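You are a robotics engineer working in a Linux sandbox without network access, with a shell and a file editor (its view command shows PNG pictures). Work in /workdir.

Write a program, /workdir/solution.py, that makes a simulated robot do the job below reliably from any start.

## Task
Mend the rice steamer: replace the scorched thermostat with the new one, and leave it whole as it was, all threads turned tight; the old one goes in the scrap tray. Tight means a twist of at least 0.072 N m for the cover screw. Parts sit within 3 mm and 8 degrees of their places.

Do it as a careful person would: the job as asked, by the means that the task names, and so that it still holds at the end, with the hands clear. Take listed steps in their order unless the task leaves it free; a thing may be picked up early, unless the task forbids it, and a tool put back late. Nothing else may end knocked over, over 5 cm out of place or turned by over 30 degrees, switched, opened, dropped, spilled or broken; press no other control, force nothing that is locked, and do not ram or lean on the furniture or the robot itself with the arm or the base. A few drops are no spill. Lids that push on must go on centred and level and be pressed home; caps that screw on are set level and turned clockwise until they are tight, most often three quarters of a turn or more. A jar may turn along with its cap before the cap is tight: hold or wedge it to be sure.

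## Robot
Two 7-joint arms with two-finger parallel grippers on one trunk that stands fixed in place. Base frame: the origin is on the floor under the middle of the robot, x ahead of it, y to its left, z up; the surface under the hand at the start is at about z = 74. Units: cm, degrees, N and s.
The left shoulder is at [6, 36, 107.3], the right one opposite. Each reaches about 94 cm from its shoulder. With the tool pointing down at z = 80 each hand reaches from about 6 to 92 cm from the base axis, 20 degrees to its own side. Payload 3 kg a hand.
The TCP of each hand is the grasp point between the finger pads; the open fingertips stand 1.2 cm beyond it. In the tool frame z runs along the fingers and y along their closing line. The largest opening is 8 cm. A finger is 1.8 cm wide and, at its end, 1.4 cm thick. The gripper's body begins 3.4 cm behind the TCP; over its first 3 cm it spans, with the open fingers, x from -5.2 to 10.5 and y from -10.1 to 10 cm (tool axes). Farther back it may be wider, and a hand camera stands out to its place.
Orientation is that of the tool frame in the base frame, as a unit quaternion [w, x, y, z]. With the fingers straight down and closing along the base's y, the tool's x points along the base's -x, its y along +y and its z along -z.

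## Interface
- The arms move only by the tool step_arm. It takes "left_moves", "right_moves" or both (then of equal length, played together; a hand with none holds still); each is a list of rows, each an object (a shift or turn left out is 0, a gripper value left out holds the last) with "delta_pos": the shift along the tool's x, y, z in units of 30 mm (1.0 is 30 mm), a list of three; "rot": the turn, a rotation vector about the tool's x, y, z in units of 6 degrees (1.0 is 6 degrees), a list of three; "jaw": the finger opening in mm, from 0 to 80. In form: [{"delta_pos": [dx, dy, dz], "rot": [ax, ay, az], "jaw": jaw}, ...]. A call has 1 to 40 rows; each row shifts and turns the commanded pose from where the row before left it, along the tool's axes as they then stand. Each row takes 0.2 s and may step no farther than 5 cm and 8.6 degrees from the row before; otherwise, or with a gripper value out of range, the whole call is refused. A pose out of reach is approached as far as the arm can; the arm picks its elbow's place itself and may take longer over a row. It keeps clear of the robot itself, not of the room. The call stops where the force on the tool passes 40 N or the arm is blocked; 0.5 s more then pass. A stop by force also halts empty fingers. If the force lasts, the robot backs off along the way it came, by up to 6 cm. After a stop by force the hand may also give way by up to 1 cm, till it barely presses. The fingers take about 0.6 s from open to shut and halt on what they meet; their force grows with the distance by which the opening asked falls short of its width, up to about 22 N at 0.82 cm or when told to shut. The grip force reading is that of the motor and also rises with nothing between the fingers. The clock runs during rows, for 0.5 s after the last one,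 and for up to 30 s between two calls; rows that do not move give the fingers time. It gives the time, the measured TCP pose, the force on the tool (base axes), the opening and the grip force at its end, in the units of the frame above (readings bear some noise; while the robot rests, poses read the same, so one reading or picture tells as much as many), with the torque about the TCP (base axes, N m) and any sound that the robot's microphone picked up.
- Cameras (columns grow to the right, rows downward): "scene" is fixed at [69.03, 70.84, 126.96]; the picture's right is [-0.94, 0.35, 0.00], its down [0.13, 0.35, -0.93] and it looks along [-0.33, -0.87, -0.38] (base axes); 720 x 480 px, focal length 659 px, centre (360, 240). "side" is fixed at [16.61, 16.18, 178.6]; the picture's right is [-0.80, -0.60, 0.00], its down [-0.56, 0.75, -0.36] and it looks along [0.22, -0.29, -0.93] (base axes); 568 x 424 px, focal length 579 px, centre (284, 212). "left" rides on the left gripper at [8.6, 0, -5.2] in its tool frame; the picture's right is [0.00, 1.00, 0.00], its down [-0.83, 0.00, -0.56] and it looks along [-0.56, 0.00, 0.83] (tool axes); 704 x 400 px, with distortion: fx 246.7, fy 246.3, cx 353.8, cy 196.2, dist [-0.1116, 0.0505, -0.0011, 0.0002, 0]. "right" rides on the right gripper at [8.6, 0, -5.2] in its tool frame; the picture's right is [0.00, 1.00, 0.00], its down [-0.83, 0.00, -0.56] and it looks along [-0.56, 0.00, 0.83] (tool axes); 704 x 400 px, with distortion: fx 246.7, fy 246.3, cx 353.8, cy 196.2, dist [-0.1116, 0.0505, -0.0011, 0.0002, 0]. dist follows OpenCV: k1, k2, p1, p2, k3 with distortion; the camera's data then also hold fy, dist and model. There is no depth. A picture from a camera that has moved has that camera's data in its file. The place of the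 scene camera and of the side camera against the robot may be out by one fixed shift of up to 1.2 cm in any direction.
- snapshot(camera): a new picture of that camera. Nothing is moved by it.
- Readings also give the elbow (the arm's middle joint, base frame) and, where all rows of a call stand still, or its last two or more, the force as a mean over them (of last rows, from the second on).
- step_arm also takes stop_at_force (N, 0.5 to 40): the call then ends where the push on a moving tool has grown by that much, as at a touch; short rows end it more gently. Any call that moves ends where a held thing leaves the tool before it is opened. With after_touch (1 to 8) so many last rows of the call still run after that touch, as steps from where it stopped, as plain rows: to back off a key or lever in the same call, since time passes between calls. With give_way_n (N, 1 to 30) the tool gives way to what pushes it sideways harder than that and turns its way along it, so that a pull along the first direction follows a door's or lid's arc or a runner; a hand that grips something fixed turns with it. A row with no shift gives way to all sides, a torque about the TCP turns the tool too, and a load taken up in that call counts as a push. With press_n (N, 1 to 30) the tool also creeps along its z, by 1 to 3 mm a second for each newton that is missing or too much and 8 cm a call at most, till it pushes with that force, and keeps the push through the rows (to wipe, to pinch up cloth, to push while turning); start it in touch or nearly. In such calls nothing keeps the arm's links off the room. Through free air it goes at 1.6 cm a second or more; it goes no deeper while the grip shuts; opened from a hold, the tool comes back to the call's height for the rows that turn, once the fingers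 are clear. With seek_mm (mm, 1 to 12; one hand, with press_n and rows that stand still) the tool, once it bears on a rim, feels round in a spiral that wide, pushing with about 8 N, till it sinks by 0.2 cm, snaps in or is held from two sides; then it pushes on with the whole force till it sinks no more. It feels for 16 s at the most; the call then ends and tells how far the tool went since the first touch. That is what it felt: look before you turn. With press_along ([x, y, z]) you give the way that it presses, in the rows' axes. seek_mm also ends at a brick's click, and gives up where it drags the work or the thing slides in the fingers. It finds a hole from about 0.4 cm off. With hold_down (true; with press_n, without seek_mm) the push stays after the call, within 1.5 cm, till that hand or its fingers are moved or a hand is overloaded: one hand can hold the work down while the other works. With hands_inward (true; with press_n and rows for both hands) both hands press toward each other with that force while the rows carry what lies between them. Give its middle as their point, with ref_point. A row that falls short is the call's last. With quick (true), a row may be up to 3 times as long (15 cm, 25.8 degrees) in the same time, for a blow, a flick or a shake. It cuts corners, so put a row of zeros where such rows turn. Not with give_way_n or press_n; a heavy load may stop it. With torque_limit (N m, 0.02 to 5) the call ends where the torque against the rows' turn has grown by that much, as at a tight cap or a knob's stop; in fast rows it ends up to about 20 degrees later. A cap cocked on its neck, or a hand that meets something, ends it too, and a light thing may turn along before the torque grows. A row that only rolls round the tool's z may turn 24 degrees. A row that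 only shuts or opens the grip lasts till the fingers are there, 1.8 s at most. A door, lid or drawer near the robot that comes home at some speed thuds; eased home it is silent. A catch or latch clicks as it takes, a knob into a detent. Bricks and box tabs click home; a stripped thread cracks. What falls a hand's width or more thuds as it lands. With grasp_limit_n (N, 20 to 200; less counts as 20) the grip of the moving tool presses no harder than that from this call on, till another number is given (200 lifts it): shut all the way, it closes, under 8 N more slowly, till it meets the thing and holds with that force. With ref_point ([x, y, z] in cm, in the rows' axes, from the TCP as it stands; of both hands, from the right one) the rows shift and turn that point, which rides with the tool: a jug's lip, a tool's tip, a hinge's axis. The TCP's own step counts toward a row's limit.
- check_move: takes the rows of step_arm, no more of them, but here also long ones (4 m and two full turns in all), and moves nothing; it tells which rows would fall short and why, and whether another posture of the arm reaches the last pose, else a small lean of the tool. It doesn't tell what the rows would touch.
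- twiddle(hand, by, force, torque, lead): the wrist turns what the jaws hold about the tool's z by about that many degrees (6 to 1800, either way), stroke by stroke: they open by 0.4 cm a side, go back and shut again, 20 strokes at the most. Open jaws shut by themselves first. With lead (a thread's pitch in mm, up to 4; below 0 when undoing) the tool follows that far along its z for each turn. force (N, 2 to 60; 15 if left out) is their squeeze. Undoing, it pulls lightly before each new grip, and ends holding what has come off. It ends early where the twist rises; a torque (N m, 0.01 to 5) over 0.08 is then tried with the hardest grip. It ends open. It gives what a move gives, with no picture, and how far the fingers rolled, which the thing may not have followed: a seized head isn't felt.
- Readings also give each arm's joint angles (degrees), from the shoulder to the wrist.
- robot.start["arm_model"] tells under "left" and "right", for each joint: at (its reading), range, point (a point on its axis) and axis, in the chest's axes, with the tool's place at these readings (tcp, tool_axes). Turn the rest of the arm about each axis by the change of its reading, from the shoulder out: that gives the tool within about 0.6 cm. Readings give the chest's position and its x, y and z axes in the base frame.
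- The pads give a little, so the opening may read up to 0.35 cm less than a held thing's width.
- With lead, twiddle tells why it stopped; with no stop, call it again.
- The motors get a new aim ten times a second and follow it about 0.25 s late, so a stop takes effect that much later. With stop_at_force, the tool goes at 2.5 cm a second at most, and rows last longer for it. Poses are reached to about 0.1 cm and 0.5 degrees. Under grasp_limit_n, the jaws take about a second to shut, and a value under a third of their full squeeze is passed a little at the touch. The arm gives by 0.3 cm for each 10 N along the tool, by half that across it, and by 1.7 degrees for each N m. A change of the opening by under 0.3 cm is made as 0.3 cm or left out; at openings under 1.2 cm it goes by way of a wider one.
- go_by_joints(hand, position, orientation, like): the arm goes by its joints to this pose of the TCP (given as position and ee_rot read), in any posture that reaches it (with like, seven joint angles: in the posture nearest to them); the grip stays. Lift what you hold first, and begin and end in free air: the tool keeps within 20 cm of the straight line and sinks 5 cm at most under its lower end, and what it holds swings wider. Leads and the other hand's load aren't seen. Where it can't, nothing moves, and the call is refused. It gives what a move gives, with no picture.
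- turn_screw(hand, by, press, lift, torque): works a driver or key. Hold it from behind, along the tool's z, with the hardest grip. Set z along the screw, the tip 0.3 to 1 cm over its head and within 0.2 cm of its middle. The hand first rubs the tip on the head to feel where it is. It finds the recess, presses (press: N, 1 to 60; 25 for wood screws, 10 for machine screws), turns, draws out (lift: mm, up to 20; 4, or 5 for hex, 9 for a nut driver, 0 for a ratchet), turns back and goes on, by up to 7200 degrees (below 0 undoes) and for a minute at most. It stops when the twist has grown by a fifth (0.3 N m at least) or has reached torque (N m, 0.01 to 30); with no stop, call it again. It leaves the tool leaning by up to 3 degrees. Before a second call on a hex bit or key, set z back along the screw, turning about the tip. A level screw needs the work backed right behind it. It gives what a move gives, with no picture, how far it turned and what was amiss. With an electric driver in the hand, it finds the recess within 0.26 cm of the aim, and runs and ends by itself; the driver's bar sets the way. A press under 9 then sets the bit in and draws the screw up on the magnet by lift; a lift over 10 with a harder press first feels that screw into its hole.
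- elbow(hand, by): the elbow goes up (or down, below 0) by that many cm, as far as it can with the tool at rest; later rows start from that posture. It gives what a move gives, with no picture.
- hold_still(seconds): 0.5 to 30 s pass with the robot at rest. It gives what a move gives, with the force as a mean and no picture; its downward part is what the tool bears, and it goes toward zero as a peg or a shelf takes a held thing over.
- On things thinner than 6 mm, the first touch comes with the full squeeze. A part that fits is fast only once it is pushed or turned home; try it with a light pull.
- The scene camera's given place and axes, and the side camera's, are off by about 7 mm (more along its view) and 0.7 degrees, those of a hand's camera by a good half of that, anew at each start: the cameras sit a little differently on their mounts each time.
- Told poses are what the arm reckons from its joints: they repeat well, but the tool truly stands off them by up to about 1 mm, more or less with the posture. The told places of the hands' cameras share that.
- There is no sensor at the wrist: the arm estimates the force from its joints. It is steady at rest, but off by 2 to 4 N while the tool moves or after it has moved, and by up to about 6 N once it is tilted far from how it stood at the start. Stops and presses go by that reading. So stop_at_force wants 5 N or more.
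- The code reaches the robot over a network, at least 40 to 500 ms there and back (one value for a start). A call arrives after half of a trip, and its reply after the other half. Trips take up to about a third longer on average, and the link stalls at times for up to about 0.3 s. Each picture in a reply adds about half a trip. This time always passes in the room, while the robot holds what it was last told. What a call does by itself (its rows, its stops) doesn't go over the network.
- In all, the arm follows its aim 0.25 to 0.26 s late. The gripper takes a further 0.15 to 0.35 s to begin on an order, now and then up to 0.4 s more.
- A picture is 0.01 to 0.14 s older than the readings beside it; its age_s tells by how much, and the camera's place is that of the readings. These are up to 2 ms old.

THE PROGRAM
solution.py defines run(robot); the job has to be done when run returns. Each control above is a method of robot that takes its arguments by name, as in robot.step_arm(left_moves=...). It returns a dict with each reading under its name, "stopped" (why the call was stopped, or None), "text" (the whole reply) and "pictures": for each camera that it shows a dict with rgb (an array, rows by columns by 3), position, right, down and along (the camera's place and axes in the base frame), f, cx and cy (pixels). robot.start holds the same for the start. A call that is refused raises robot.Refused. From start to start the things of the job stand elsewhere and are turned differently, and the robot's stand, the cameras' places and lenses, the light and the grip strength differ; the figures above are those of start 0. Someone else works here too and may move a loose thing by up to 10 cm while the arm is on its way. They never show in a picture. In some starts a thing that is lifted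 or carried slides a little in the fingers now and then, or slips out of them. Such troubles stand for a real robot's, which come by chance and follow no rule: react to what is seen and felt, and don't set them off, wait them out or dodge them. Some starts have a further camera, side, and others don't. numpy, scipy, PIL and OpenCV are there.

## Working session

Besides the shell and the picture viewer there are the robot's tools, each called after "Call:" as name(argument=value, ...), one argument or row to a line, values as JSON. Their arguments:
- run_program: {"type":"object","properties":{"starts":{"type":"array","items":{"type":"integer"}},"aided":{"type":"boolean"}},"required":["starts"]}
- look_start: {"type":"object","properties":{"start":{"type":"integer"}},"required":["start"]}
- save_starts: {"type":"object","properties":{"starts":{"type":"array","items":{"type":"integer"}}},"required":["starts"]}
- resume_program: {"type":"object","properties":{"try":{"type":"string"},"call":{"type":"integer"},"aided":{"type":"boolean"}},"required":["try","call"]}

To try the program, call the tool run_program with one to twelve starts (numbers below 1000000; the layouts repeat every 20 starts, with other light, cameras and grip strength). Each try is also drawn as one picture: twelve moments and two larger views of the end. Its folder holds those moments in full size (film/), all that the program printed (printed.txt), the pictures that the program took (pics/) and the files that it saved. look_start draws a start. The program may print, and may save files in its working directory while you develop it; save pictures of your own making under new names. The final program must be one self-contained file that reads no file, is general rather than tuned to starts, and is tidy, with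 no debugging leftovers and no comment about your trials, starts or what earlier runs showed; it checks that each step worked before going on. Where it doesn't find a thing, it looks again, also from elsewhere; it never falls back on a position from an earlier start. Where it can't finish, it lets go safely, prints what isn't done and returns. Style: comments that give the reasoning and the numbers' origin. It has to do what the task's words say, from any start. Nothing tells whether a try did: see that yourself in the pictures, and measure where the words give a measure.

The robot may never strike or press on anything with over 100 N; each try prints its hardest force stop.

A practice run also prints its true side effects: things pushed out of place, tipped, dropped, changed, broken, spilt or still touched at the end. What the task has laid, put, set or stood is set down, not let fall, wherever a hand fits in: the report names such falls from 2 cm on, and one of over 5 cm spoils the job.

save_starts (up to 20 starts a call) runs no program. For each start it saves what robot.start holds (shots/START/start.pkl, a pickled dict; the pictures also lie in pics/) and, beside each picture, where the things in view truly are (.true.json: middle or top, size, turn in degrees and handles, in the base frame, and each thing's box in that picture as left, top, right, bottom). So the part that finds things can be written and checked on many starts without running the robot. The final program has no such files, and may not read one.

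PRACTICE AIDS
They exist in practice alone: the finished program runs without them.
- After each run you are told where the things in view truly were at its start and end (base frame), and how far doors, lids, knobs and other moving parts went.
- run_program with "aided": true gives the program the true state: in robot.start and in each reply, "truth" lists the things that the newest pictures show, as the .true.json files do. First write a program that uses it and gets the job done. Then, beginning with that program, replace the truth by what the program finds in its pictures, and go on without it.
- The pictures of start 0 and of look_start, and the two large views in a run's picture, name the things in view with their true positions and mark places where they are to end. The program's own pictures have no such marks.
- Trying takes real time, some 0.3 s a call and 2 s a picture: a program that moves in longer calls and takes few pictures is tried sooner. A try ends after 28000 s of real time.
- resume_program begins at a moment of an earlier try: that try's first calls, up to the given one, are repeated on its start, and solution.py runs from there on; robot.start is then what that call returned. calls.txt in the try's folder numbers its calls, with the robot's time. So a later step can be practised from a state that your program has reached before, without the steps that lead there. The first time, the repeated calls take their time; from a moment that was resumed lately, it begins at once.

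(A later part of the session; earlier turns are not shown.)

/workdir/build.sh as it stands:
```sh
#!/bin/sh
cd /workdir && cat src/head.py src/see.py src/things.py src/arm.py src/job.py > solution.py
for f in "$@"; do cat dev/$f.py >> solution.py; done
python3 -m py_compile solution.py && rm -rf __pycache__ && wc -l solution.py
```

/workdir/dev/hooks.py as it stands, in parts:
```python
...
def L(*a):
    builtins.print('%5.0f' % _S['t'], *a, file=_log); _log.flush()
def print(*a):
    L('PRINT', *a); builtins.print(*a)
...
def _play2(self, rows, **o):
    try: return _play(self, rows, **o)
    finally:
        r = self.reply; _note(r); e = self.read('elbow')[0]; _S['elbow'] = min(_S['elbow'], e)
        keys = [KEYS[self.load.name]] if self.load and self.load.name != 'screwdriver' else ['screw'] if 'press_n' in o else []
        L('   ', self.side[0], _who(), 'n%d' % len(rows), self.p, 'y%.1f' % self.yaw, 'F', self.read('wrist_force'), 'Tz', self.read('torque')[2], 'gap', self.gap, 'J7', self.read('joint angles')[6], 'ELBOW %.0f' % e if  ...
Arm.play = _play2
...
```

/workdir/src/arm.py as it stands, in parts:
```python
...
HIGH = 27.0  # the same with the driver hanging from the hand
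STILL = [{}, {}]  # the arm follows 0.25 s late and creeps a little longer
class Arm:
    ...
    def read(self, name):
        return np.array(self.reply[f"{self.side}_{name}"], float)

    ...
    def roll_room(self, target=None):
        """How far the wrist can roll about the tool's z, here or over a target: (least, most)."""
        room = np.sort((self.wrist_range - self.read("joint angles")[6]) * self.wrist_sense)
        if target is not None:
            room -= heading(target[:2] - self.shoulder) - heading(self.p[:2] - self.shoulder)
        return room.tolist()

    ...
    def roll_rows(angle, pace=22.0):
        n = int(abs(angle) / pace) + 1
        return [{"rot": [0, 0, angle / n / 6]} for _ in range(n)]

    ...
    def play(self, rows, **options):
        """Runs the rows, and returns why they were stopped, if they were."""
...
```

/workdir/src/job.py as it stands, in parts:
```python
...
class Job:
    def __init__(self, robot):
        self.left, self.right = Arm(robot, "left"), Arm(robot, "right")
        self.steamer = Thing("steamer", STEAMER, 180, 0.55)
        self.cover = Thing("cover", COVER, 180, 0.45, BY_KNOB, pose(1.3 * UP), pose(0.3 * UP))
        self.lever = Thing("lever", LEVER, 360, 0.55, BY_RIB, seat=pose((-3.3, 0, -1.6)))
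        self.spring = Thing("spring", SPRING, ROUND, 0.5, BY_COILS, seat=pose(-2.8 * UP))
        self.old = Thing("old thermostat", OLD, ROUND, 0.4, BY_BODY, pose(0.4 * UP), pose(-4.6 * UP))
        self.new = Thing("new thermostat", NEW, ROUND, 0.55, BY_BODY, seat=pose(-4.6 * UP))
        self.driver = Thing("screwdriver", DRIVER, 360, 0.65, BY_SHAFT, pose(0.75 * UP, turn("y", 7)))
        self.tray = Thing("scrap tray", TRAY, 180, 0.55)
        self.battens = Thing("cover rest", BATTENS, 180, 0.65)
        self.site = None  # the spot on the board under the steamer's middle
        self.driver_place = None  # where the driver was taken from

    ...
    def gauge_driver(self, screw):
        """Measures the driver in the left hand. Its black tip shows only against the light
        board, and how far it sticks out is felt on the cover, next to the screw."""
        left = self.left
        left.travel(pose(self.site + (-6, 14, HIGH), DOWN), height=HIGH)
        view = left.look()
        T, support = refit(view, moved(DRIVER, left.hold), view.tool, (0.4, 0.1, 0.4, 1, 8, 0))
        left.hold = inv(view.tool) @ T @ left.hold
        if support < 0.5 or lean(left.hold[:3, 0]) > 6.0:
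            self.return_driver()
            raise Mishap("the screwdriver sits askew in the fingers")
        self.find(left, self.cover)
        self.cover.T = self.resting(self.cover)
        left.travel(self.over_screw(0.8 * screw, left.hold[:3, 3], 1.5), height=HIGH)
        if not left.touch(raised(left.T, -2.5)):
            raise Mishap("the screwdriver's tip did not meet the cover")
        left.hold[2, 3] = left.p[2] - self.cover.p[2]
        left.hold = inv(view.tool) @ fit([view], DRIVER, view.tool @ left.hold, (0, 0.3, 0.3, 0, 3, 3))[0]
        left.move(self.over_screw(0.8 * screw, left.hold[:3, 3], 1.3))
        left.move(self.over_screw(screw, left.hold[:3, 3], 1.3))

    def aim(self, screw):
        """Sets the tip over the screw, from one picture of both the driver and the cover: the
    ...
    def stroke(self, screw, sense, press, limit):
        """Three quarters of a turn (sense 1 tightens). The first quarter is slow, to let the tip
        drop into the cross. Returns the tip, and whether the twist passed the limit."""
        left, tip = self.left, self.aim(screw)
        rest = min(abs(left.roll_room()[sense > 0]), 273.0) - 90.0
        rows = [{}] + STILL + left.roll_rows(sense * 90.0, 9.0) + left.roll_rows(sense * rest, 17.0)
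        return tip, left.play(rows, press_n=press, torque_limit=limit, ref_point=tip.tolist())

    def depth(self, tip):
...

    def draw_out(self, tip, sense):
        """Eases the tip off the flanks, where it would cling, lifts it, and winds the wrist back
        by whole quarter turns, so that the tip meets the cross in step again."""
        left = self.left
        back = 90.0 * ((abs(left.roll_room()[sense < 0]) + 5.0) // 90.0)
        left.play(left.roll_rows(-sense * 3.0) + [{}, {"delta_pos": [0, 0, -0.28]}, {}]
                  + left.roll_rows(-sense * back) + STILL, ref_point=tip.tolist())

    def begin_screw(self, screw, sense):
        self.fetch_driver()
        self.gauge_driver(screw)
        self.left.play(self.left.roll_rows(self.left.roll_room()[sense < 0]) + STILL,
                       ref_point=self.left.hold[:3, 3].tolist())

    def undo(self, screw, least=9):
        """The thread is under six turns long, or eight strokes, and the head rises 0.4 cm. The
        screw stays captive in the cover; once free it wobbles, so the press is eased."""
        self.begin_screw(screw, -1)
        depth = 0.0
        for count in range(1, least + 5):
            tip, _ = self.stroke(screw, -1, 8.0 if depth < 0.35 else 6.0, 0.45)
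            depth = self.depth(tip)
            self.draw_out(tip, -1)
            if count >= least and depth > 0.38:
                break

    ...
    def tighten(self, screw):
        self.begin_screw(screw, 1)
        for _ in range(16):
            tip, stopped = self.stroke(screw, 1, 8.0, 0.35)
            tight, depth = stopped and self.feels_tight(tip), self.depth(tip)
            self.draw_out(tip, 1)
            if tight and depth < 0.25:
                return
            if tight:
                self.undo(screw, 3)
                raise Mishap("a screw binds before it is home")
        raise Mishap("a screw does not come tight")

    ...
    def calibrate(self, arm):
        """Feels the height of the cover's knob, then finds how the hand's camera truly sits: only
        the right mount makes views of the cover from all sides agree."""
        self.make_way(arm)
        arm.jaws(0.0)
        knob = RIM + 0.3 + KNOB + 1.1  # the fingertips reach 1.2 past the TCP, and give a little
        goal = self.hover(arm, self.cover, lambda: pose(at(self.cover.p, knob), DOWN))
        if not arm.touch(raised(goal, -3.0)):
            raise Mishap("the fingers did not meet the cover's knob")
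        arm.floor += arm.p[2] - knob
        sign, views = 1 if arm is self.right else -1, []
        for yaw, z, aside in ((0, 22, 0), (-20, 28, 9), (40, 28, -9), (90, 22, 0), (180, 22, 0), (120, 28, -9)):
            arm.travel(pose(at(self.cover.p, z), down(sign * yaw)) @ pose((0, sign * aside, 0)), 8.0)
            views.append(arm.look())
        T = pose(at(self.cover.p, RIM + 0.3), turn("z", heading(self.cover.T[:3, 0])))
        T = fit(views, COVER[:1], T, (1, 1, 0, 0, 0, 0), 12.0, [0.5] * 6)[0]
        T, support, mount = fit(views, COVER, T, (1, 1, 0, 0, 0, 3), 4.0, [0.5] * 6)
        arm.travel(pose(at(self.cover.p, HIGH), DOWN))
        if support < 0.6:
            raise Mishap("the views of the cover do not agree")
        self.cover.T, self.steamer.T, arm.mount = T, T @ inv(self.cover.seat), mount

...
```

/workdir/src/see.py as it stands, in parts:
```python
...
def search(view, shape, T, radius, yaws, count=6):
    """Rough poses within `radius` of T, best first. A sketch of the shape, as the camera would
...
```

```bash
cd /workdir && awk '$1>=796 && $1<=836 || $1>=925 && $1<=952' runs/025_start2/log.txt | grep -v LOOK | sed -e 's/STOP stopped in row/STOP/' | cut -c1-330; ls runs | tr '\n' ' '
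```

```text
  796     l tighten/stroke n25 [47.99 21.17 22.59] y177.9 F [-3.9 -0.3  9. ] Tz -0.06 gap 3.09 J7 -162.3  screw [48.0, 21.1, 90.0] y13.0 t0 ; screw [48.0, 5.9, 90.3] y-134.0 t0 ; screw [47.9, 21.5, 95.1] y90.0 t84 
  796   DEPTH 0.18
  800     l tighten/draw_out n19 [48.16 21.15 23.01] y91.3 F [-1.5 -0.1 -1.6] Tz -0.14 gap 3.07 J7 106.0   
  800    FIT tighten/stroke/aim [48.09 21.14 15.52] y-117.1 l89.2 q 0.83 d [ 0.    0.09 -0.  ] [-0.    0.27  0.17] 
  800    FIT tighten/stroke/aim [47.98 13.51 14.9 ] y0.0 l0.0 q 0.99 d [ 0.01 -0.    0.  ] [ 0.    0.   -0.01] 
  802     l stroke/aim/move n3 [48.06 21.07 23.11] y91.3 F [-1.  -0.5 -1.4] Tz -0.16 gap 3.07 J7 106.6   
  803     l aim/settle/move n3 [48.   21.13 23.16] y91.3 F [-1.7 -0.7 -2. ] Tz -0.19 gap 3.07 J7 105.9   
  803   AIM tip [0.01 0.09 7.51] screw [47.98 21.11 14.9 ] cover yaw 0.0
  813     l tighten/stroke n25 [47.94 21.18 22.5 ] y178.3 F [-1.6 -1.5  6.8] Tz -0.04 gap 3.09 J7 -162.0  screw [48.0, 21.0, 89.9] y103.0 t0 ; screw [48.0, 5.8, 90.3] y-134.0 t0 ; screw [47.9, 21.4, 95.0] y86.0 t84 
  813   DEPTH 0.09
  817     l tighten/draw_out n19 [48.03 21.09 22.95] y91.0 F [-1.5 -0.4 -0.2] Tz -0.05 gap 3.09 J7 106.1   
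  817    FIT tighten/stroke/aim [48.01 21.17 15.49] y-130.9 l89.4 q 0.75 d [0.   0.14 0.01] [-0.    0.12  0.82] 
  817    FIT tighten/stroke/aim [48.   13.49 14.9 ] y-0.0 l0.0 q 0.98 d [ 0.02 -0.02  0.  ] [ 0.    0.   -0.06] 
  818     l stroke/aim/move n3 [48.12 21.07 23.15] y91.0 F [-1.4 -1.9  0. ] Tz -0.08 gap 3.09 J7 106.1   
  820     l aim/settle/move n3 [48.09 21.03 23.11] y91.0 F [-1.2 -1.7  0.5] Tz -0.08 gap 3.09 J7 106.2   
  820   AIM tip [-0.05  0.08  7.51] screw [48.01 21.09 14.9 ] cover yaw -0.0
  825     l tighten/stroke n25 [47.96 21.08 22.48] y-86.6 F [-1.5 -0.5 -0.3] Tz -0.05 gap 3.09 J7 -68.0  screw [48.0, 21.0, 89.9] y-74.0 t0 ; screw [48.0, 5.8, 90.3] y-135.0 t0 ; screw [47.6, 20.9, 95.0] y-175.0 t84 STOP 20 (left hand): the torque grew by the amount asked; the commanded pose is now the measured one
  826     l tighten/feels_tight n3 [47.98 21.09 22.48] y-91.8 F [-4.7 -0.1  7.8] Tz 0.29 gap 3.09 J7 -73.2  screw [48.0, 21.0, 89.9] y-76.0 t0 ; screw [48.0, 5.8, 90.3] y-135.0 t0 ; screw [47.6, 21.0, 95.0] y180.0 t84 
  828     l tighten/feels_tight n3 [48.01 21.11 22.48] y-97.9 F [-3.5  2.1  9.4] Tz 0.25 gap 3.09 J7 -79.3  screw [48.0, 21.0, 89.9] y-82.0 t0 ; screw [48.0, 5.8, 90.3] y-135.0 t0 ; screw [47.7, 21.0, 95.0] y175.0 t83 
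  829     l tighten/feels_tight n3 [48.01 21.1  22.48] y-103.5 F [-2.9  0.6  6. ] Tz 0.38 gap 3.09 J7 -84.8  screw [48.0, 21.0, 89.9] y-87.0 t0 ; screw [48.0, 5.8, 90.3] y-135.0 t0 ; screw [47.7, 21.1, 95.0] y169.0 t83 
  830     l tighten/feels_tight n3 [47.99 21.13 22.48] y-109.5 F [-3.6 -0.2  6.6] Tz 0.41 gap 3.09 J7 -90.8  screw [48.0, 21.0, 89.9] y-93.0 t0 ; screw [48.0, 5.8, 90.3] y-135.0 t0 ; screw [47.7, 21.1, 95.0] y164.0 t84 
  831     l tighten/feels_tight n3 [48.01 21.11 22.48] y-115.5 F [-3.9  0.5  7.2] Tz 0.41 gap 3.07 J7 -96.4  screw [48.0, 21.0, 89.9] y-99.0 t0 ; screw [48.0, 5.8, 90.3] y-135.0 t0 ; screw [47.7, 21.2, 95.0] y157.0 t83 
  832     l tighten/feels_tight n3 [48.06 21.14 22.48] y-121.7 F [-3.6  0.4  7.7] Tz 0.47 gap 3.07 J7 -102.9  screw [48.0, 21.0, 89.9] y-105.0 t0 ; screw [48.0, 5.8, 90.3] y-135.0 t0 ; screw [47.7, 21.2, 95.0] y154.0 t83 
  832   DEPTH 0.07
  836     l tighten/draw_out n15 [48.11 20.92 22.99] y60.5 F [-1.4 -0.3  0.9] Tz -0.07 gap 3.09 J7 76.7   
  836 STEP tighten [array([ 0. , -7.6,  0. ])] floors 75.16 75.2
  926     l aim/settle/move n3 [47.87  5.61 23.01] y71.7 F [-0.4  0.6  0.5] Tz -0.01 gap 3.09 J7 108.7   
  926   AIM tip [-0.18  0.    7.48] screw [48.01  5.86 14.9 ] cover yaw -0.3
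  931     l tighten/stroke n25 [48.14  5.77 22.5 ] y158.9 F [-3.   0.5  8.1] Tz 0.0 gap 3.09 J7 -164.1  screw [48.0, 21.0, 89.9] y-105.0 t0 ; screw [48.0, 5.8, 89.9] y172.0 t0 ; screw [48.2, 6.1, 95.0] y78.0 t83 
  931   DEPTH 0.12
  935     l tighten/draw_out n19 [47.89  5.6  22.95] y71.9 F [-1.2 -0.4  0. ] Tz 0.04 gap 3.09 J7 108.9   
  935    FIT tighten/stroke/aim [48.04  5.82 15.51] y61.9 l89.8 q 0.82 d [0.   0.06 0.03] [ 0.   -0.11  0.4 ] 
  935    FIT tighten/stroke/aim [48.06 13.44 14.9 ] y-0.3 l0.0 q 0.86 d [ 0.01 -0.02  0.  ] [0.   0.   0.03] 
  937     l stroke/aim/move n3 [47.98  5.67 23.14] y71.9 F [-0.6  0.2  0.4] Tz -0.04 gap 3.09 J7 108.1   
  938     l aim/settle/move n3 [47.97  5.68 23.1 ] y71.9 F [-0.7  0.1  0.5] Tz -0.04 gap 3.09 J7 108.2   
  938   AIM tip [-0.16  0.    7.48] screw [48.02  5.84 14.9 ] cover yaw -0.3
  943     l tighten/stroke n25 [48.1   5.96 22.49] y-106.3 F [-0.9  0.2  0.4] Tz -0.2 gap 3.09 J7 -70.2  screw [48.1, 21.0, 89.9] y-105.0 t0 ; screw [48.0, 5.8, 89.9] y-11.0 t0 ; screw [47.7, 5.9, 95.0] y176.0 t83 STOP 21 (left hand): the torque grew by the amount asked; the commanded pose is now the measured one
  944     l tighten/feels_tight n3 [48.13  5.93 22.47] y-112.0 F [-3.2  1.4 11.3] Tz -0.02 gap 3.09 J7 -76.0  screw [48.1, 21.0, 89.9] y-105.0 t0 ; screw [48.0, 5.8, 89.9] y-11.0 t0 ; screw [47.7, 5.9, 95.0] y170.0 t83 
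  946     l tighten/feels_tight n3 [48.14  5.92 22.48] y-117.3 F [-2.   1.8  9.5] Tz 0.24 gap 3.07 J7 -81.2  screw [48.1, 21.0, 89.9] y-105.0 t0 ; screw [48.0, 5.8, 89.9] y-11.0 t0 ; screw [47.7, 6.0, 95.0] y163.0 t83 
  947     l tighten/feels_tight n3 [48.11  5.94 22.47] y-123.1 F [-3.4  0.3  8.3] Tz 0.49 gap 3.07 J7 -87.1  screw [48.1, 21.0, 89.9] y-105.0 t0 ; screw [48.0, 5.8, 89.9] y-17.0 t0 ; screw [47.7, 6.0, 95.0] y159.0 t83 
  948     l tighten/feels_tight n3 [48.14  5.93 22.48] y-129.2 F [-3.   1.6  6.2] Tz 0.43 gap 3.07 J7 -93.2  screw [48.1, 21.0, 89.9] y-105.0 t0 ; screw [48.0, 5.8, 89.9] y-23.0 t0 ; screw [47.8, 6.0, 95.0] y153.0 t83 
  949     l tighten/feels_tight n3 [48.14  5.9  22.47] y-134.8 F [-3.4 -0.7  7.2] Tz 0.52 gap 3.09 J7 -98.5  screw [48.1, 21.0, 89.9] y-105.0 t0 ; screw [48.0, 5.8, 89.9] y-28.0 t0 ; screw [47.8, 6.0, 95.0] y145.0 t83 
  949   DEPTH 0.09
  952     l tighten/draw_out n15 [47.85  5.65 22.95] y47.1 F [-0.6  0.7  0.1] Tz -0.01 gap 3.09 J7 83.7   
  952 STEP return_driver [] floors 75.16 75.2
002_start0 003_start0 004_start0 005_start0 006_start0 007_start0 008_start0 009_start0 010_start0 011_start0 012_start0 013_start0 014_start0 015_start0 016_start0 017_start0 018_start0 018_start20 019_start0 020_start0 021_start0 022_start1 022_start10 022_start14 022_start18 022_start2 022_start3 022_start4 022_start5 022_start6 022_start7 022_start8 022_start9 023_start2 023_start9 024_start2 024_start7 025_start2 025_start5 025_start7 
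```

```bash
cd /workdir && grep -E "STEP|AIM|undo/stroke n|gauge_driver \[|hand_over \[|stroke/aim \[5[0-9.]* +[0-9.]+ +1[5-9]\." runs/025_start5/log.txt | sed -e 's/STOP stopped in row/STOP/' | cut -c1-250
```

```text
    0 STEP find_steamer [] floors 75.2 75.2
    6 STEP calibrate ['left'] floors 75.2 75.2
   48 STEP survey ['left', 'cover rest'] floors 75.22 75.2
   51 STEP calibrate ['right'] floors 75.22 75.2
   91 STEP survey ['right', 'screwdriver', 'scrap tray', 'new thermostat'] floors 75.22 75.24
   94 STEP undo [array([0. , 7.6, 0. ])] floors 75.22 75.24
  124    FIT begin_screw/fetch_driver/hand_over [44.76 -0.12 31.01] y-90.7 l45.1 q 0.84 d [-0.05  0.1  -0.04] [-0.92  0.29  0.69] 
  144    FIT undo/begin_screw/gauge_driver [46.71 22.47 26.93] y-179.9 l1.8 q 0.86 d [-0.04 -0.    0.08] [-0.61 -1.2   0.  ] 
  152    FIT undo/begin_screw/gauge_driver [46.89 22.56 19.55] y21.5 l89.3 q 0.87 d [ 0.   -0.01 -0.  ] [0.   0.03 0.05] 
  158    FIT undo/stroke/aim [52.64 16.04 16.19] y155.1 l89.6 q 0.73 d [ 0.    0.01 -0.  ] [-0.    0.02  0.04] 
  160   AIM tip [-0.16  0.08  7.46] screw [52.72 16.05 14.9 ] cover yaw 0.1
  165     l undo/stroke n25 [52.82 15.88 22.49] y52.5 F [-3.1  2.2  8.8] Tz -0.08 gap 3.12 J7 76.2  screw [52.8, 16.1, 89.9] y145.0 t0 ; screw [52.8, 0.9, 89.9] y-90.0 t0 ; screw [53.1, 15.8, 95.1] y-23.0 t84 
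  170    FIT undo/stroke/aim [52.62 16.15 15.44] y147.8 l89.7 q 0.74 d [-0.    0.03 -0.  ] [-0.   -0.06  0.23] 
  173   AIM tip [-0.18  0.08  7.46] screw [52.73 16.06 14.9 ] cover yaw 0.1
  179     l undo/stroke n25 [52.76 15.88 22.56] y52.7 F [-1.3  3.2  7.1] Tz -0.12 gap 3.12 J7 76.5  screw [52.8, 16.1, 90.0] y56.0 t0 ; screw [52.8, 0.9, 89.9] y-90.0 t0 ; screw [53.1, 15.8, 95.1] y-22.0 t84 
  184    FIT undo/stroke/aim [52.69 16.09 15.6 ] y152.0 l89.7 q 0.77 d [0.   0.05 0.02] [-0.   -0.28  0.33] 
  187   AIM tip [-0.2   0.06  7.46] screw [52.77 16.05 14.9 ] cover yaw 0.0
  193     l undo/stroke n25 [52.73 15.92 22.59] y52.4 F [-1.2 -0.2  9.5] Tz -0.18 gap 3.1 J7 75.5  screw [52.8, 16.1, 90.1] y-34.0 t0 ; screw [52.8, 0.9, 89.9] y-90.0 t0 ; screw [53.1, 15.8, 95.2] y-23.0 t84 
  198    FIT undo/stroke/aim [52.64 16.14 15.65] y151.1 l89.6 q 0.76 d [0.   0.08 0.04] [ 0.   -0.38  0.53] 
  201   AIM tip [-0.23  0.04  7.46] screw [52.75 16.06 14.9 ] cover yaw 0.0
  207     l undo/stroke n25 [52.71 15.89 22.66] y52.3 F [-2.6  1.7 10.3] Tz -0.13 gap 3.1 J7 76.2  screw [52.8, 16.1, 90.1] y-124.0 t0 ; screw [52.8, 0.9, 89.9] y-90.0 t0 ; screw [53.1, 15.8, 95.2] y-20.0 t84 
  211    FIT undo/stroke/aim [52.75 15.98 15.67] y120.1 l89.4 q 0.76 d [0.   0.06 0.06] [-0.   -0.51  0.33] 
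  215   AIM tip [-0.21  0.02  7.46] screw [52.75 16.02 14.9 ] cover yaw 0.0
  220     l undo/stroke n25 [52.68 15.94 22.72] y52.2 F [-0.3  1.6  7.8] Tz 0.01 gap 3.1 J7 75.2  screw [52.8, 16.1, 90.2] y147.0 t0 ; screw [52.8, 0.9, 89.9] y-90.0 t0 ; screw [53.0, 15.8, 95.3] y-23.0 t83 
  225    FIT undo/stroke/aim [52.67 16.04 15.65] y143.2 l89.9 q 0.74 d [0.   0.1  0.07] [-0.   -0.6   0.61] 
  228   AIM tip [-0.25  0.01  7.46] screw [52.76 16.04 14.9 ] cover yaw 0.0
  234     l undo/stroke n25 [52.65 15.88 22.77] y52.2 F [1.3 1.6 6.8] Tz -0.08 gap 3.1 J7 75.6  screw [52.8, 16.1, 90.2] y58.0 t0 ; screw [52.8, 0.9, 89.9] y-90.0 t0 ; screw [53.0, 15.7, 95.4] y-18.0 t83 
  239    FIT undo/stroke/aim [52.67 16.09 15.75] y142.9 l89.9 q 0.76 d [0.   0.14 0.06] [ 0.   -0.58  0.81] 
  241   AIM tip [-0.29  0.02  7.46] screw [52.75 16.01 14.9 ] cover yaw 0.0
  247     l undo/stroke n25 [52.58 15.78 22.83] y52.5 F [-0.8  1.2  7.5] Tz -0.15 gap 3.1 J7 76.5  screw [52.8, 16.1, 90.3] y-32.0 t0 ; screw [52.8, 0.9, 89.9] y-90.0 t0 ; screw [53.0, 15.7, 95.4] y-12.0 t83 
  251    FIT undo/stroke/aim [52.6  16.06 15.79] y129.0 l89.5 q 0.77 d [-0.    0.19  0.05] [-0.   -0.4   1.17] 
  255   AIM tip [-0.34  0.03  7.46] screw [52.77 16.01 14.9 ] cover yaw 0.0
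  260     l undo/stroke n25 [52.61 15.71 22.84] y52.5 F [-2.3  0.   6. ] Tz -0.18 gap 3.1 J7 76.4  screw [52.9, 16.0, 90.3] y-119.0 t0 ; screw [52.8, 0.9, 89.9] y-90.0 t0 ; screw [53.0, 15.6, 95.4] y-10.0 t83 
  265    FIT undo/stroke/aim [52.71 16.04 15.94] y152.6 l89.6 q 0.72 d [0.   0.14 0.04] [-0.   -0.04  0.52] 
  268   AIM tip [-0.29  0.04  7.46] screw [52.75 16.01 14.9 ] cover yaw 0.0
  274     l undo/stroke n25 [52.64 15.76 22.86] y52.5 F [-0.9  0.6  7.5] Tz -0.09 gap 3.1 J7 76.5  screw [52.9, 16.1, 90.3] y152.0 t0 ; screw [52.8, 0.9, 89.9] y-90.0 t0 ; screw [53.0, 15.7, 95.4] y-9.0 t83 
  279 STEP undo [array([ 0. , -7.6,  0. ])] floors 75.22 75.24
  283    FIT undo/begin_screw/gauge_driver [46.73 22.52 27.09] y-179.9 l1.9 q 0.83 d [ 0.    0.   -0.04] [ 0.56 -1.9   0.  ] 
  291    FIT undo/begin_screw/gauge_driver [47.11 22.51 19.64] y-0.2 l90.0 q 0.84 d [ 0.   -0.01  0.  ] [-0.   -0.02  0.02] 
  298    FIT undo/stroke/aim [52.74  0.83 16.25] y119.6 l89.8 q 0.72 d [-0.    0.   -0.01] [ 0.   -0.04 -0.03] 
  301   AIM tip [-0.39  0.02  7.41] screw [52.84  0.87 14.9 ] cover yaw 0.4
  307     l undo/stroke n25 [52.54  0.63 22.45] y35.5 F [-3.1  3.  11.2] Tz -0.18 gap 3.1 J7 75.2  screw [52.8, 16.0, 90.3] y149.0 t0 ; screw [52.8, 0.8, 89.9] y131.0 t0 ; screw [52.9, 0.4, 95.1] y-28.0 t83 
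  311    FIT undo/stroke/aim [52.79  0.86 15.52] y120.1 l89.9 q 0.76 d [0.   0.02 0.  ] [-0.    0.01  0.02] 
  315   AIM tip [-0.41  0.    7.41] screw [52.84  0.85 14.9 ] cover yaw 0.4
  320     l undo/stroke n25 [52.51  0.58 22.51] y35.3 F [-0.7  0.4  9.1] Tz -0.08 gap 3.1 J7 74.7  screw [52.8, 16.0, 90.3] y149.0 t0 ; screw [52.8, 0.8, 90.0] y41.0 t0 ; screw [52.9, 0.4, 95.1] y-25.0 t84 
  325    FIT undo/stroke/aim [52.73  0.98 15.5 ] y121.6 l89.9 q 0.75 d [0.   0.07 0.  ] [-0.   -0.04  0.36] 
  328   AIM tip [-0.46  0.01  7.41] screw [52.84  0.84 14.9 ] cover yaw 0.4
  334     l undo/stroke n25 [52.47  0.56 22.56] y35.4 F [-1.9  1.3  7.1] Tz -0.15 gap 3.1 J7 74.6  screw [52.8, 16.0, 90.3] y149.0 t0 ; screw [52.8, 0.8, 90.1] y-48.0 t0 ; screw [52.8, 0.4, 95.2] y-23.0 t83 
  339    FIT undo/stroke/aim [52.69  0.88 15.56] y121.2 l89.9 q 0.75 d [ 0.    0.13 -0.  ] [-0.    0.04  0.79] 
  341   AIM tip [-0.52  0.01  7.4 ] screw [52.84  0.83 14.9 ] cover yaw 0.4
  346     l undo/stroke n25 [52.42  0.53 22.59] y35.2 F [-2.7  0.7  9.9] Tz -0.14 gap 3.1 J7 74.6  screw [52.8, 16.0, 90.3] y149.0 t0 ; screw [52.9, 0.8, 90.1] y-137.0 t0 ; screw [52.8, 0.4, 95.2] y-19.0 t83 
  351    FIT undo/stroke/aim [52.71  0.96 15.64] y123.4 l89.9 q 0.75 d [-0.    0.19 -0.  ] [0.   0.04 1.2 ] 
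  354   AIM tip [-0.58  0.01  7.4 ] screw [52.85  0.83 14.9 ] cover yaw 0.4
  360     l undo/stroke n25 [52.38  0.45 22.64] y35.4 F [-0.1  1.   7.8] Tz -0.01 gap 3.1 J7 74.9  screw [52.8, 16.0, 90.3] y149.0 t0 ; screw [52.9, 0.8, 90.2] y132.0 t0 ; screw [52.8, 0.3, 95.3] y-14.0 t84 
  367    FIT clear_hands/return_driver/hand_over [44.88  4.16 34.36] y179.4 l45.1 q 0.70 d [ 0.07 -0.3   0.02] [-0.18 -0.85 -1.14] 
```

```bash
cd /workdir && grep -h "ELBOW" runs/025_start*/log.txt | cut -c1-200; grep -E "lift n5" runs/025_start2/log.txt | cut -c1-200; grep -B1 -E "lift n5" runs/025_start2/log.txt | grep jaws | cut -c1-200; head -5 runs/025_start2/calls.txt | cut -c1-400
```

```text
  254     l begin_screw/gauge_driver/travel n17 [41.81 27.58 27.02] y0.1 F [-1.8 -0.5 -0.1] Tz -0.09 gap 3.09 J7 10.1 ELBOW -2  
  712     l begin_screw/gauge_driver/travel n11 [41.72 27.7  27.11] y0.3 F [-1.4  0.3 -0.4] Tz 0.07 gap 3.09 J7 7.4 ELBOW -2  
   99     r fetch_driver/pick/lift n5 [31.78  2.21  2.17] y89.7 F [-0.4  1.5 -2.4] Tz -0.15 gap 0.52 J7 -22.6   
  429     l take_off_cover/pick/lift n5 [47.97 13.55 17.13] y0.2 F [-1.1 -0.4 -2. ] Tz -0.12 gap 3.93 J7 29.4  bottom [48.0, 13.5, 91.6] y-90.0 t0 
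  460     r take_out_lever/pick/lift n5 [44.53 13.59 15.35] y0.1 F [ 1.2  2.1 -2.2] Tz -0.11 gap 0.52 J7 66.2  lever [44.6, 13.5, 89.6] y-90.0 t0 
  493     l take_out_spring/lift n5 [47.91 13.57 13.97] y0.0 F [-1.7  0.1 -0.5] Tz -0.01 gap 2.34 J7 30.3  spring [47.9, 13.5, 88.4] y-90.0 t0 
  513     r scrap_old/pick/lift n5 [47.93 13.57 12.99] y0.2 F [ 0.7  1.2 -3.4] Tz -0.18 gap 3.69 J7 65.2  scorch [47.9, 13.5, 87.9] y-90.0 t0 
  541     r put_in/pick/lift n5 [57.29 -5.    2.91] y-15.2 F [ 1.1  1.7 -2.9] Tz -0.23 gap 3.64 J7 65.5  new th [57.2, -5.0, 77.9] y92.0 t0 
  608     r put_in/pick/lift n5 [ 50.58 -18.15   2.27] y0.5 F [ 1.2  2.1 -4.2] Tz -0.19 gap 0.52 J7 41.3  lever [50.8, -18.2, 76.6] y-89.0 t0 
  648     l put_back_cover/pick/lift n5 [50.25 37.02  3.54] y0.1 F [-0.9  0.7 -1.2] Tz -0.08 gap 3.93 J7 0.6  bottom [50.3, 37.0, 78.0] y-90.0 t0 
  685     r fetch_driver/pick/lift n5 [31.92  2.47  2.15] y88.7 F [-1.1  1.3 -2.8] Tz 0.0 gap 0.52 J7 -19.1   
   98     r lift/grasp/jaws n2 [31.78  2.24  1.41] y89.7 F [-0.4  1.7  0.7] Tz 0.04 gap 0.52 J7 -22.2   
  427     l lift/grasp/jaws n2 [47.94 13.57 16.27] y0.2 F [-2.7 -0.2  0.8] Tz -0.07 gap 3.93 J7 29.9   
  459     r lift/grasp/jaws n2 [44.53 13.57 14.55] y0.1 F [ 0.9  1.1 -0.4] Tz -0.09 gap 0.52 J7 66.6   
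  491     l lift/grasp/jaws n2 [47.92 13.56 13.16] y0.0 F [-1.6 -0.5  0.9] Tz 0.02 gap 2.34 J7 30.9   
  511     r lift/grasp/jaws n2 [47.96 13.57 12.21] y0.2 F [ 2.  -0.2  0.9] Tz -0.02 gap 3.69 J7 65.6   
  540     r lift/grasp/jaws n2 [57.29 -5.02  2.18] y-15.2 F [ 1.4  0.  -1.7] Tz 0.04 gap 3.64 J7 65.8   
  606     r lift/grasp/jaws n2 [ 50.57 -18.18   1.55] y0.5 F [-0.6  2.2 -1.3] Tz -0.13 gap 0.52 J7 42.0   
  646     l lift/grasp/jaws n2 [50.25 37.01  2.68] y-0.0 F [-0.1 -0.5 -0.7] Tz -0.01 gap 3.93 J7 0.7   
  684     r lift/grasp/jaws n2 [31.9   2.48  1.39] y88.8 F [ 0.9  0.8 -0.3] Tz 0.09 gap 0.52 J7 -18.6   
1 2.4 s step_arm
2 4.9 s step_arm
3 5.0 s snapshot
4 10.6 s step_arm
5 12.2 s step_arm
```

```bash
cd /workdir && cat > dev/sub.py <<'EOF'
def sub(f,a,b):
    f='/workdir/'+f; s=open(f).read(); assert s.count(a)==1,(f,a,s.count(a)); open(f,'w').write(s.replace(a,b))
EOF
python3 - <<'EOF'
exec(open('/workdir/dev/sub.py').read())
sub('src/job.py','((0, 22, 0), (-20, 28, 9), (40, 28, -9), (90, 22, 0), (180, 22, 0), (120, 28, -9))','((0, 22, 0), (0, 28, -9), (90, 28, 8), (90, 22, 0), (180, 22, 0), (180, 28, 9))')
sub('src/job.py','self.site + (-6, 14, HIGH)','self.site + (-3, 14, HIGH)')
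sub('src/job.py','DRIVER, 360, 0.65,','DRIVER, 360, 0.5,')
sub('src/job.py','''        """Three quarters of a turn (sense 1 tightens). The first quarter is slow, to let the tip
        drop into the cross. Returns the tip, and whether the twist passed the limit."""
        left, tip = self.left, self.aim(screw)
        rest = min(abs(left.roll_room()[sense > 0]), 273.0) - 90.0
        rows = [{}] + STILL + left.roll_rows(sense * 90.0, 9.0) + left.roll_rows(sense * rest, 17.0)
        return tip, left.play(rows, press_n=press, torque_limit=limit, ref_point=tip.tolist())
''','''        """Three quarters of a turn (sense 1 tightens); the first is slow, to let the tip drop into
        the cross. The driver can swing between the pads, so with its tip in the screw the hand
        first moves over till it stands upright. Returns the tip, and whether the twist passed
        the limit."""
        left, tip = self.left, self.aim(screw)
        rest = min(abs(left.roll_room()[sense > 0]), 273.0) - 90.0
        rows = [{}] + STILL + [{"delta_pos": [tip[0] / 6, 0, 0]}] * 2
        rows += left.roll_rows(sense * 90.0, 9.1) + left.roll_rows(sense * rest, 17.0)
        tip[0] = 0.0
        return tip, left.play(rows, press_n=press, torque_limit=limit, ref_point=tip.tolist())
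''')
sub('src/job.py','''    def draw_out(self, tip, sense):''','''    def draw_out(self, sense):''')
sub('src/job.py','''        left.play(left.roll_rows(-sense * 3.0) + [{}, {"delta_pos": [0, 0, -0.28]}, {}]
                  + left.roll_rows(-sense * back) + STILL, ref_point=tip.tolist())
''','''        rows = left.roll_rows(-sense * 3.0) + [{}, {"delta_pos": [0, 0, -0.28]}, {}]
        left.play(rows + left.roll_rows(-sense * back) + STILL)
''')
sub('src/job.py','''        self.left.play(self.left.roll_rows(self.left.roll_room()[sense < 0]) + STILL,
                       ref_point=self.left.hold[:3, 3].tolist())
''','''        self.left.play(self.left.roll_rows(self.left.roll_room()[sense < 0]) + STILL)
''')
sub('src/job.py','self.draw_out(tip, -1)','self.draw_out(-1)')
sub('src/job.py','self.draw_out(tip, 1)','self.draw_out(1)')
sub('dev/hooks.py',"('STOP ' + r['stopped'][:110]) if r['stopped'] else '')","('STOP ' + r['stopped'][8:16] + r['stopped'].split(':', 1)[-1][:40]) if r['stopped'] else '', 'SOUND ' + str([v for k, v in r.items() if 'sound' in k or 'heard' in k]) if any('sound' in k or 'heard' in k for k in r) else '')\n        if not _S.get('keys'): _S['keys'] = 1; L(list(r), r['text'])")
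EOF
cat > dev/brief.py <<'EOF'
import sys,glob,re,numpy as np
run=sys.argv[1]
for d in sorted(glob.glob('/workdir/runs/%s_start*'%run),key=lambda s:int(s.split('start')[1])):
    try: L=open(d+'/log.txt').read().split('\n')
    except Exception: continue
    print('==',d.split('/')[-1],[l for l in L if ' END ' in l])
    q={}
    for l in L:
        m=re.search(r'SPOT (.*?) \[.*moved ([\d.]+) \[(.*?)\]',l)
        if m:
            v=max(map(float,m[3].split(','))); q[m[1]]=min(q.get(m[1],1),v)
            if float(m[2])>1.3 and int(l[:5])>115: print('  MOVED',l[:110])
        m=re.search(r'FIT \S*?(\w+) \[.* q ([\d.]+)',l)
        if m and not (m[1]=='calibrate' and float(m[2])<0.3): q['f_'+m[1]]=min(q.get('f_'+m[1],1),float(m[2]))
        if 'MISS' in l or ('PRINT' in l and 'mended' not in l) or 'SOUND' in l or 'Error' in l: print('  ',l[:170])
    print('  q',' '.join('%s %.2f'%(k[:8],v) for k,v in q.items()))
    if len(sys.argv)>2:
        o=''
        for l in L:
            if 'STEP undo' in l or 'STEP tighten' in l: o+=' |'
            if 'DEPTH' in l: o+=' %d'%round(100*float(l.split()[-1]))
        print('  d',o)
        print('  tipx max %.2f'%max([abs(float(re.search(r'tip \[ ?(\S+)',l)[1])) for l in L if 'AIM' in l] or [0]),'touches',sum('feel_in/touch' in l for l in L),'tight',sum('feels_tight' in l for l in L))
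EOF
./build.sh hooks
```

```text
1138 solution.py
```

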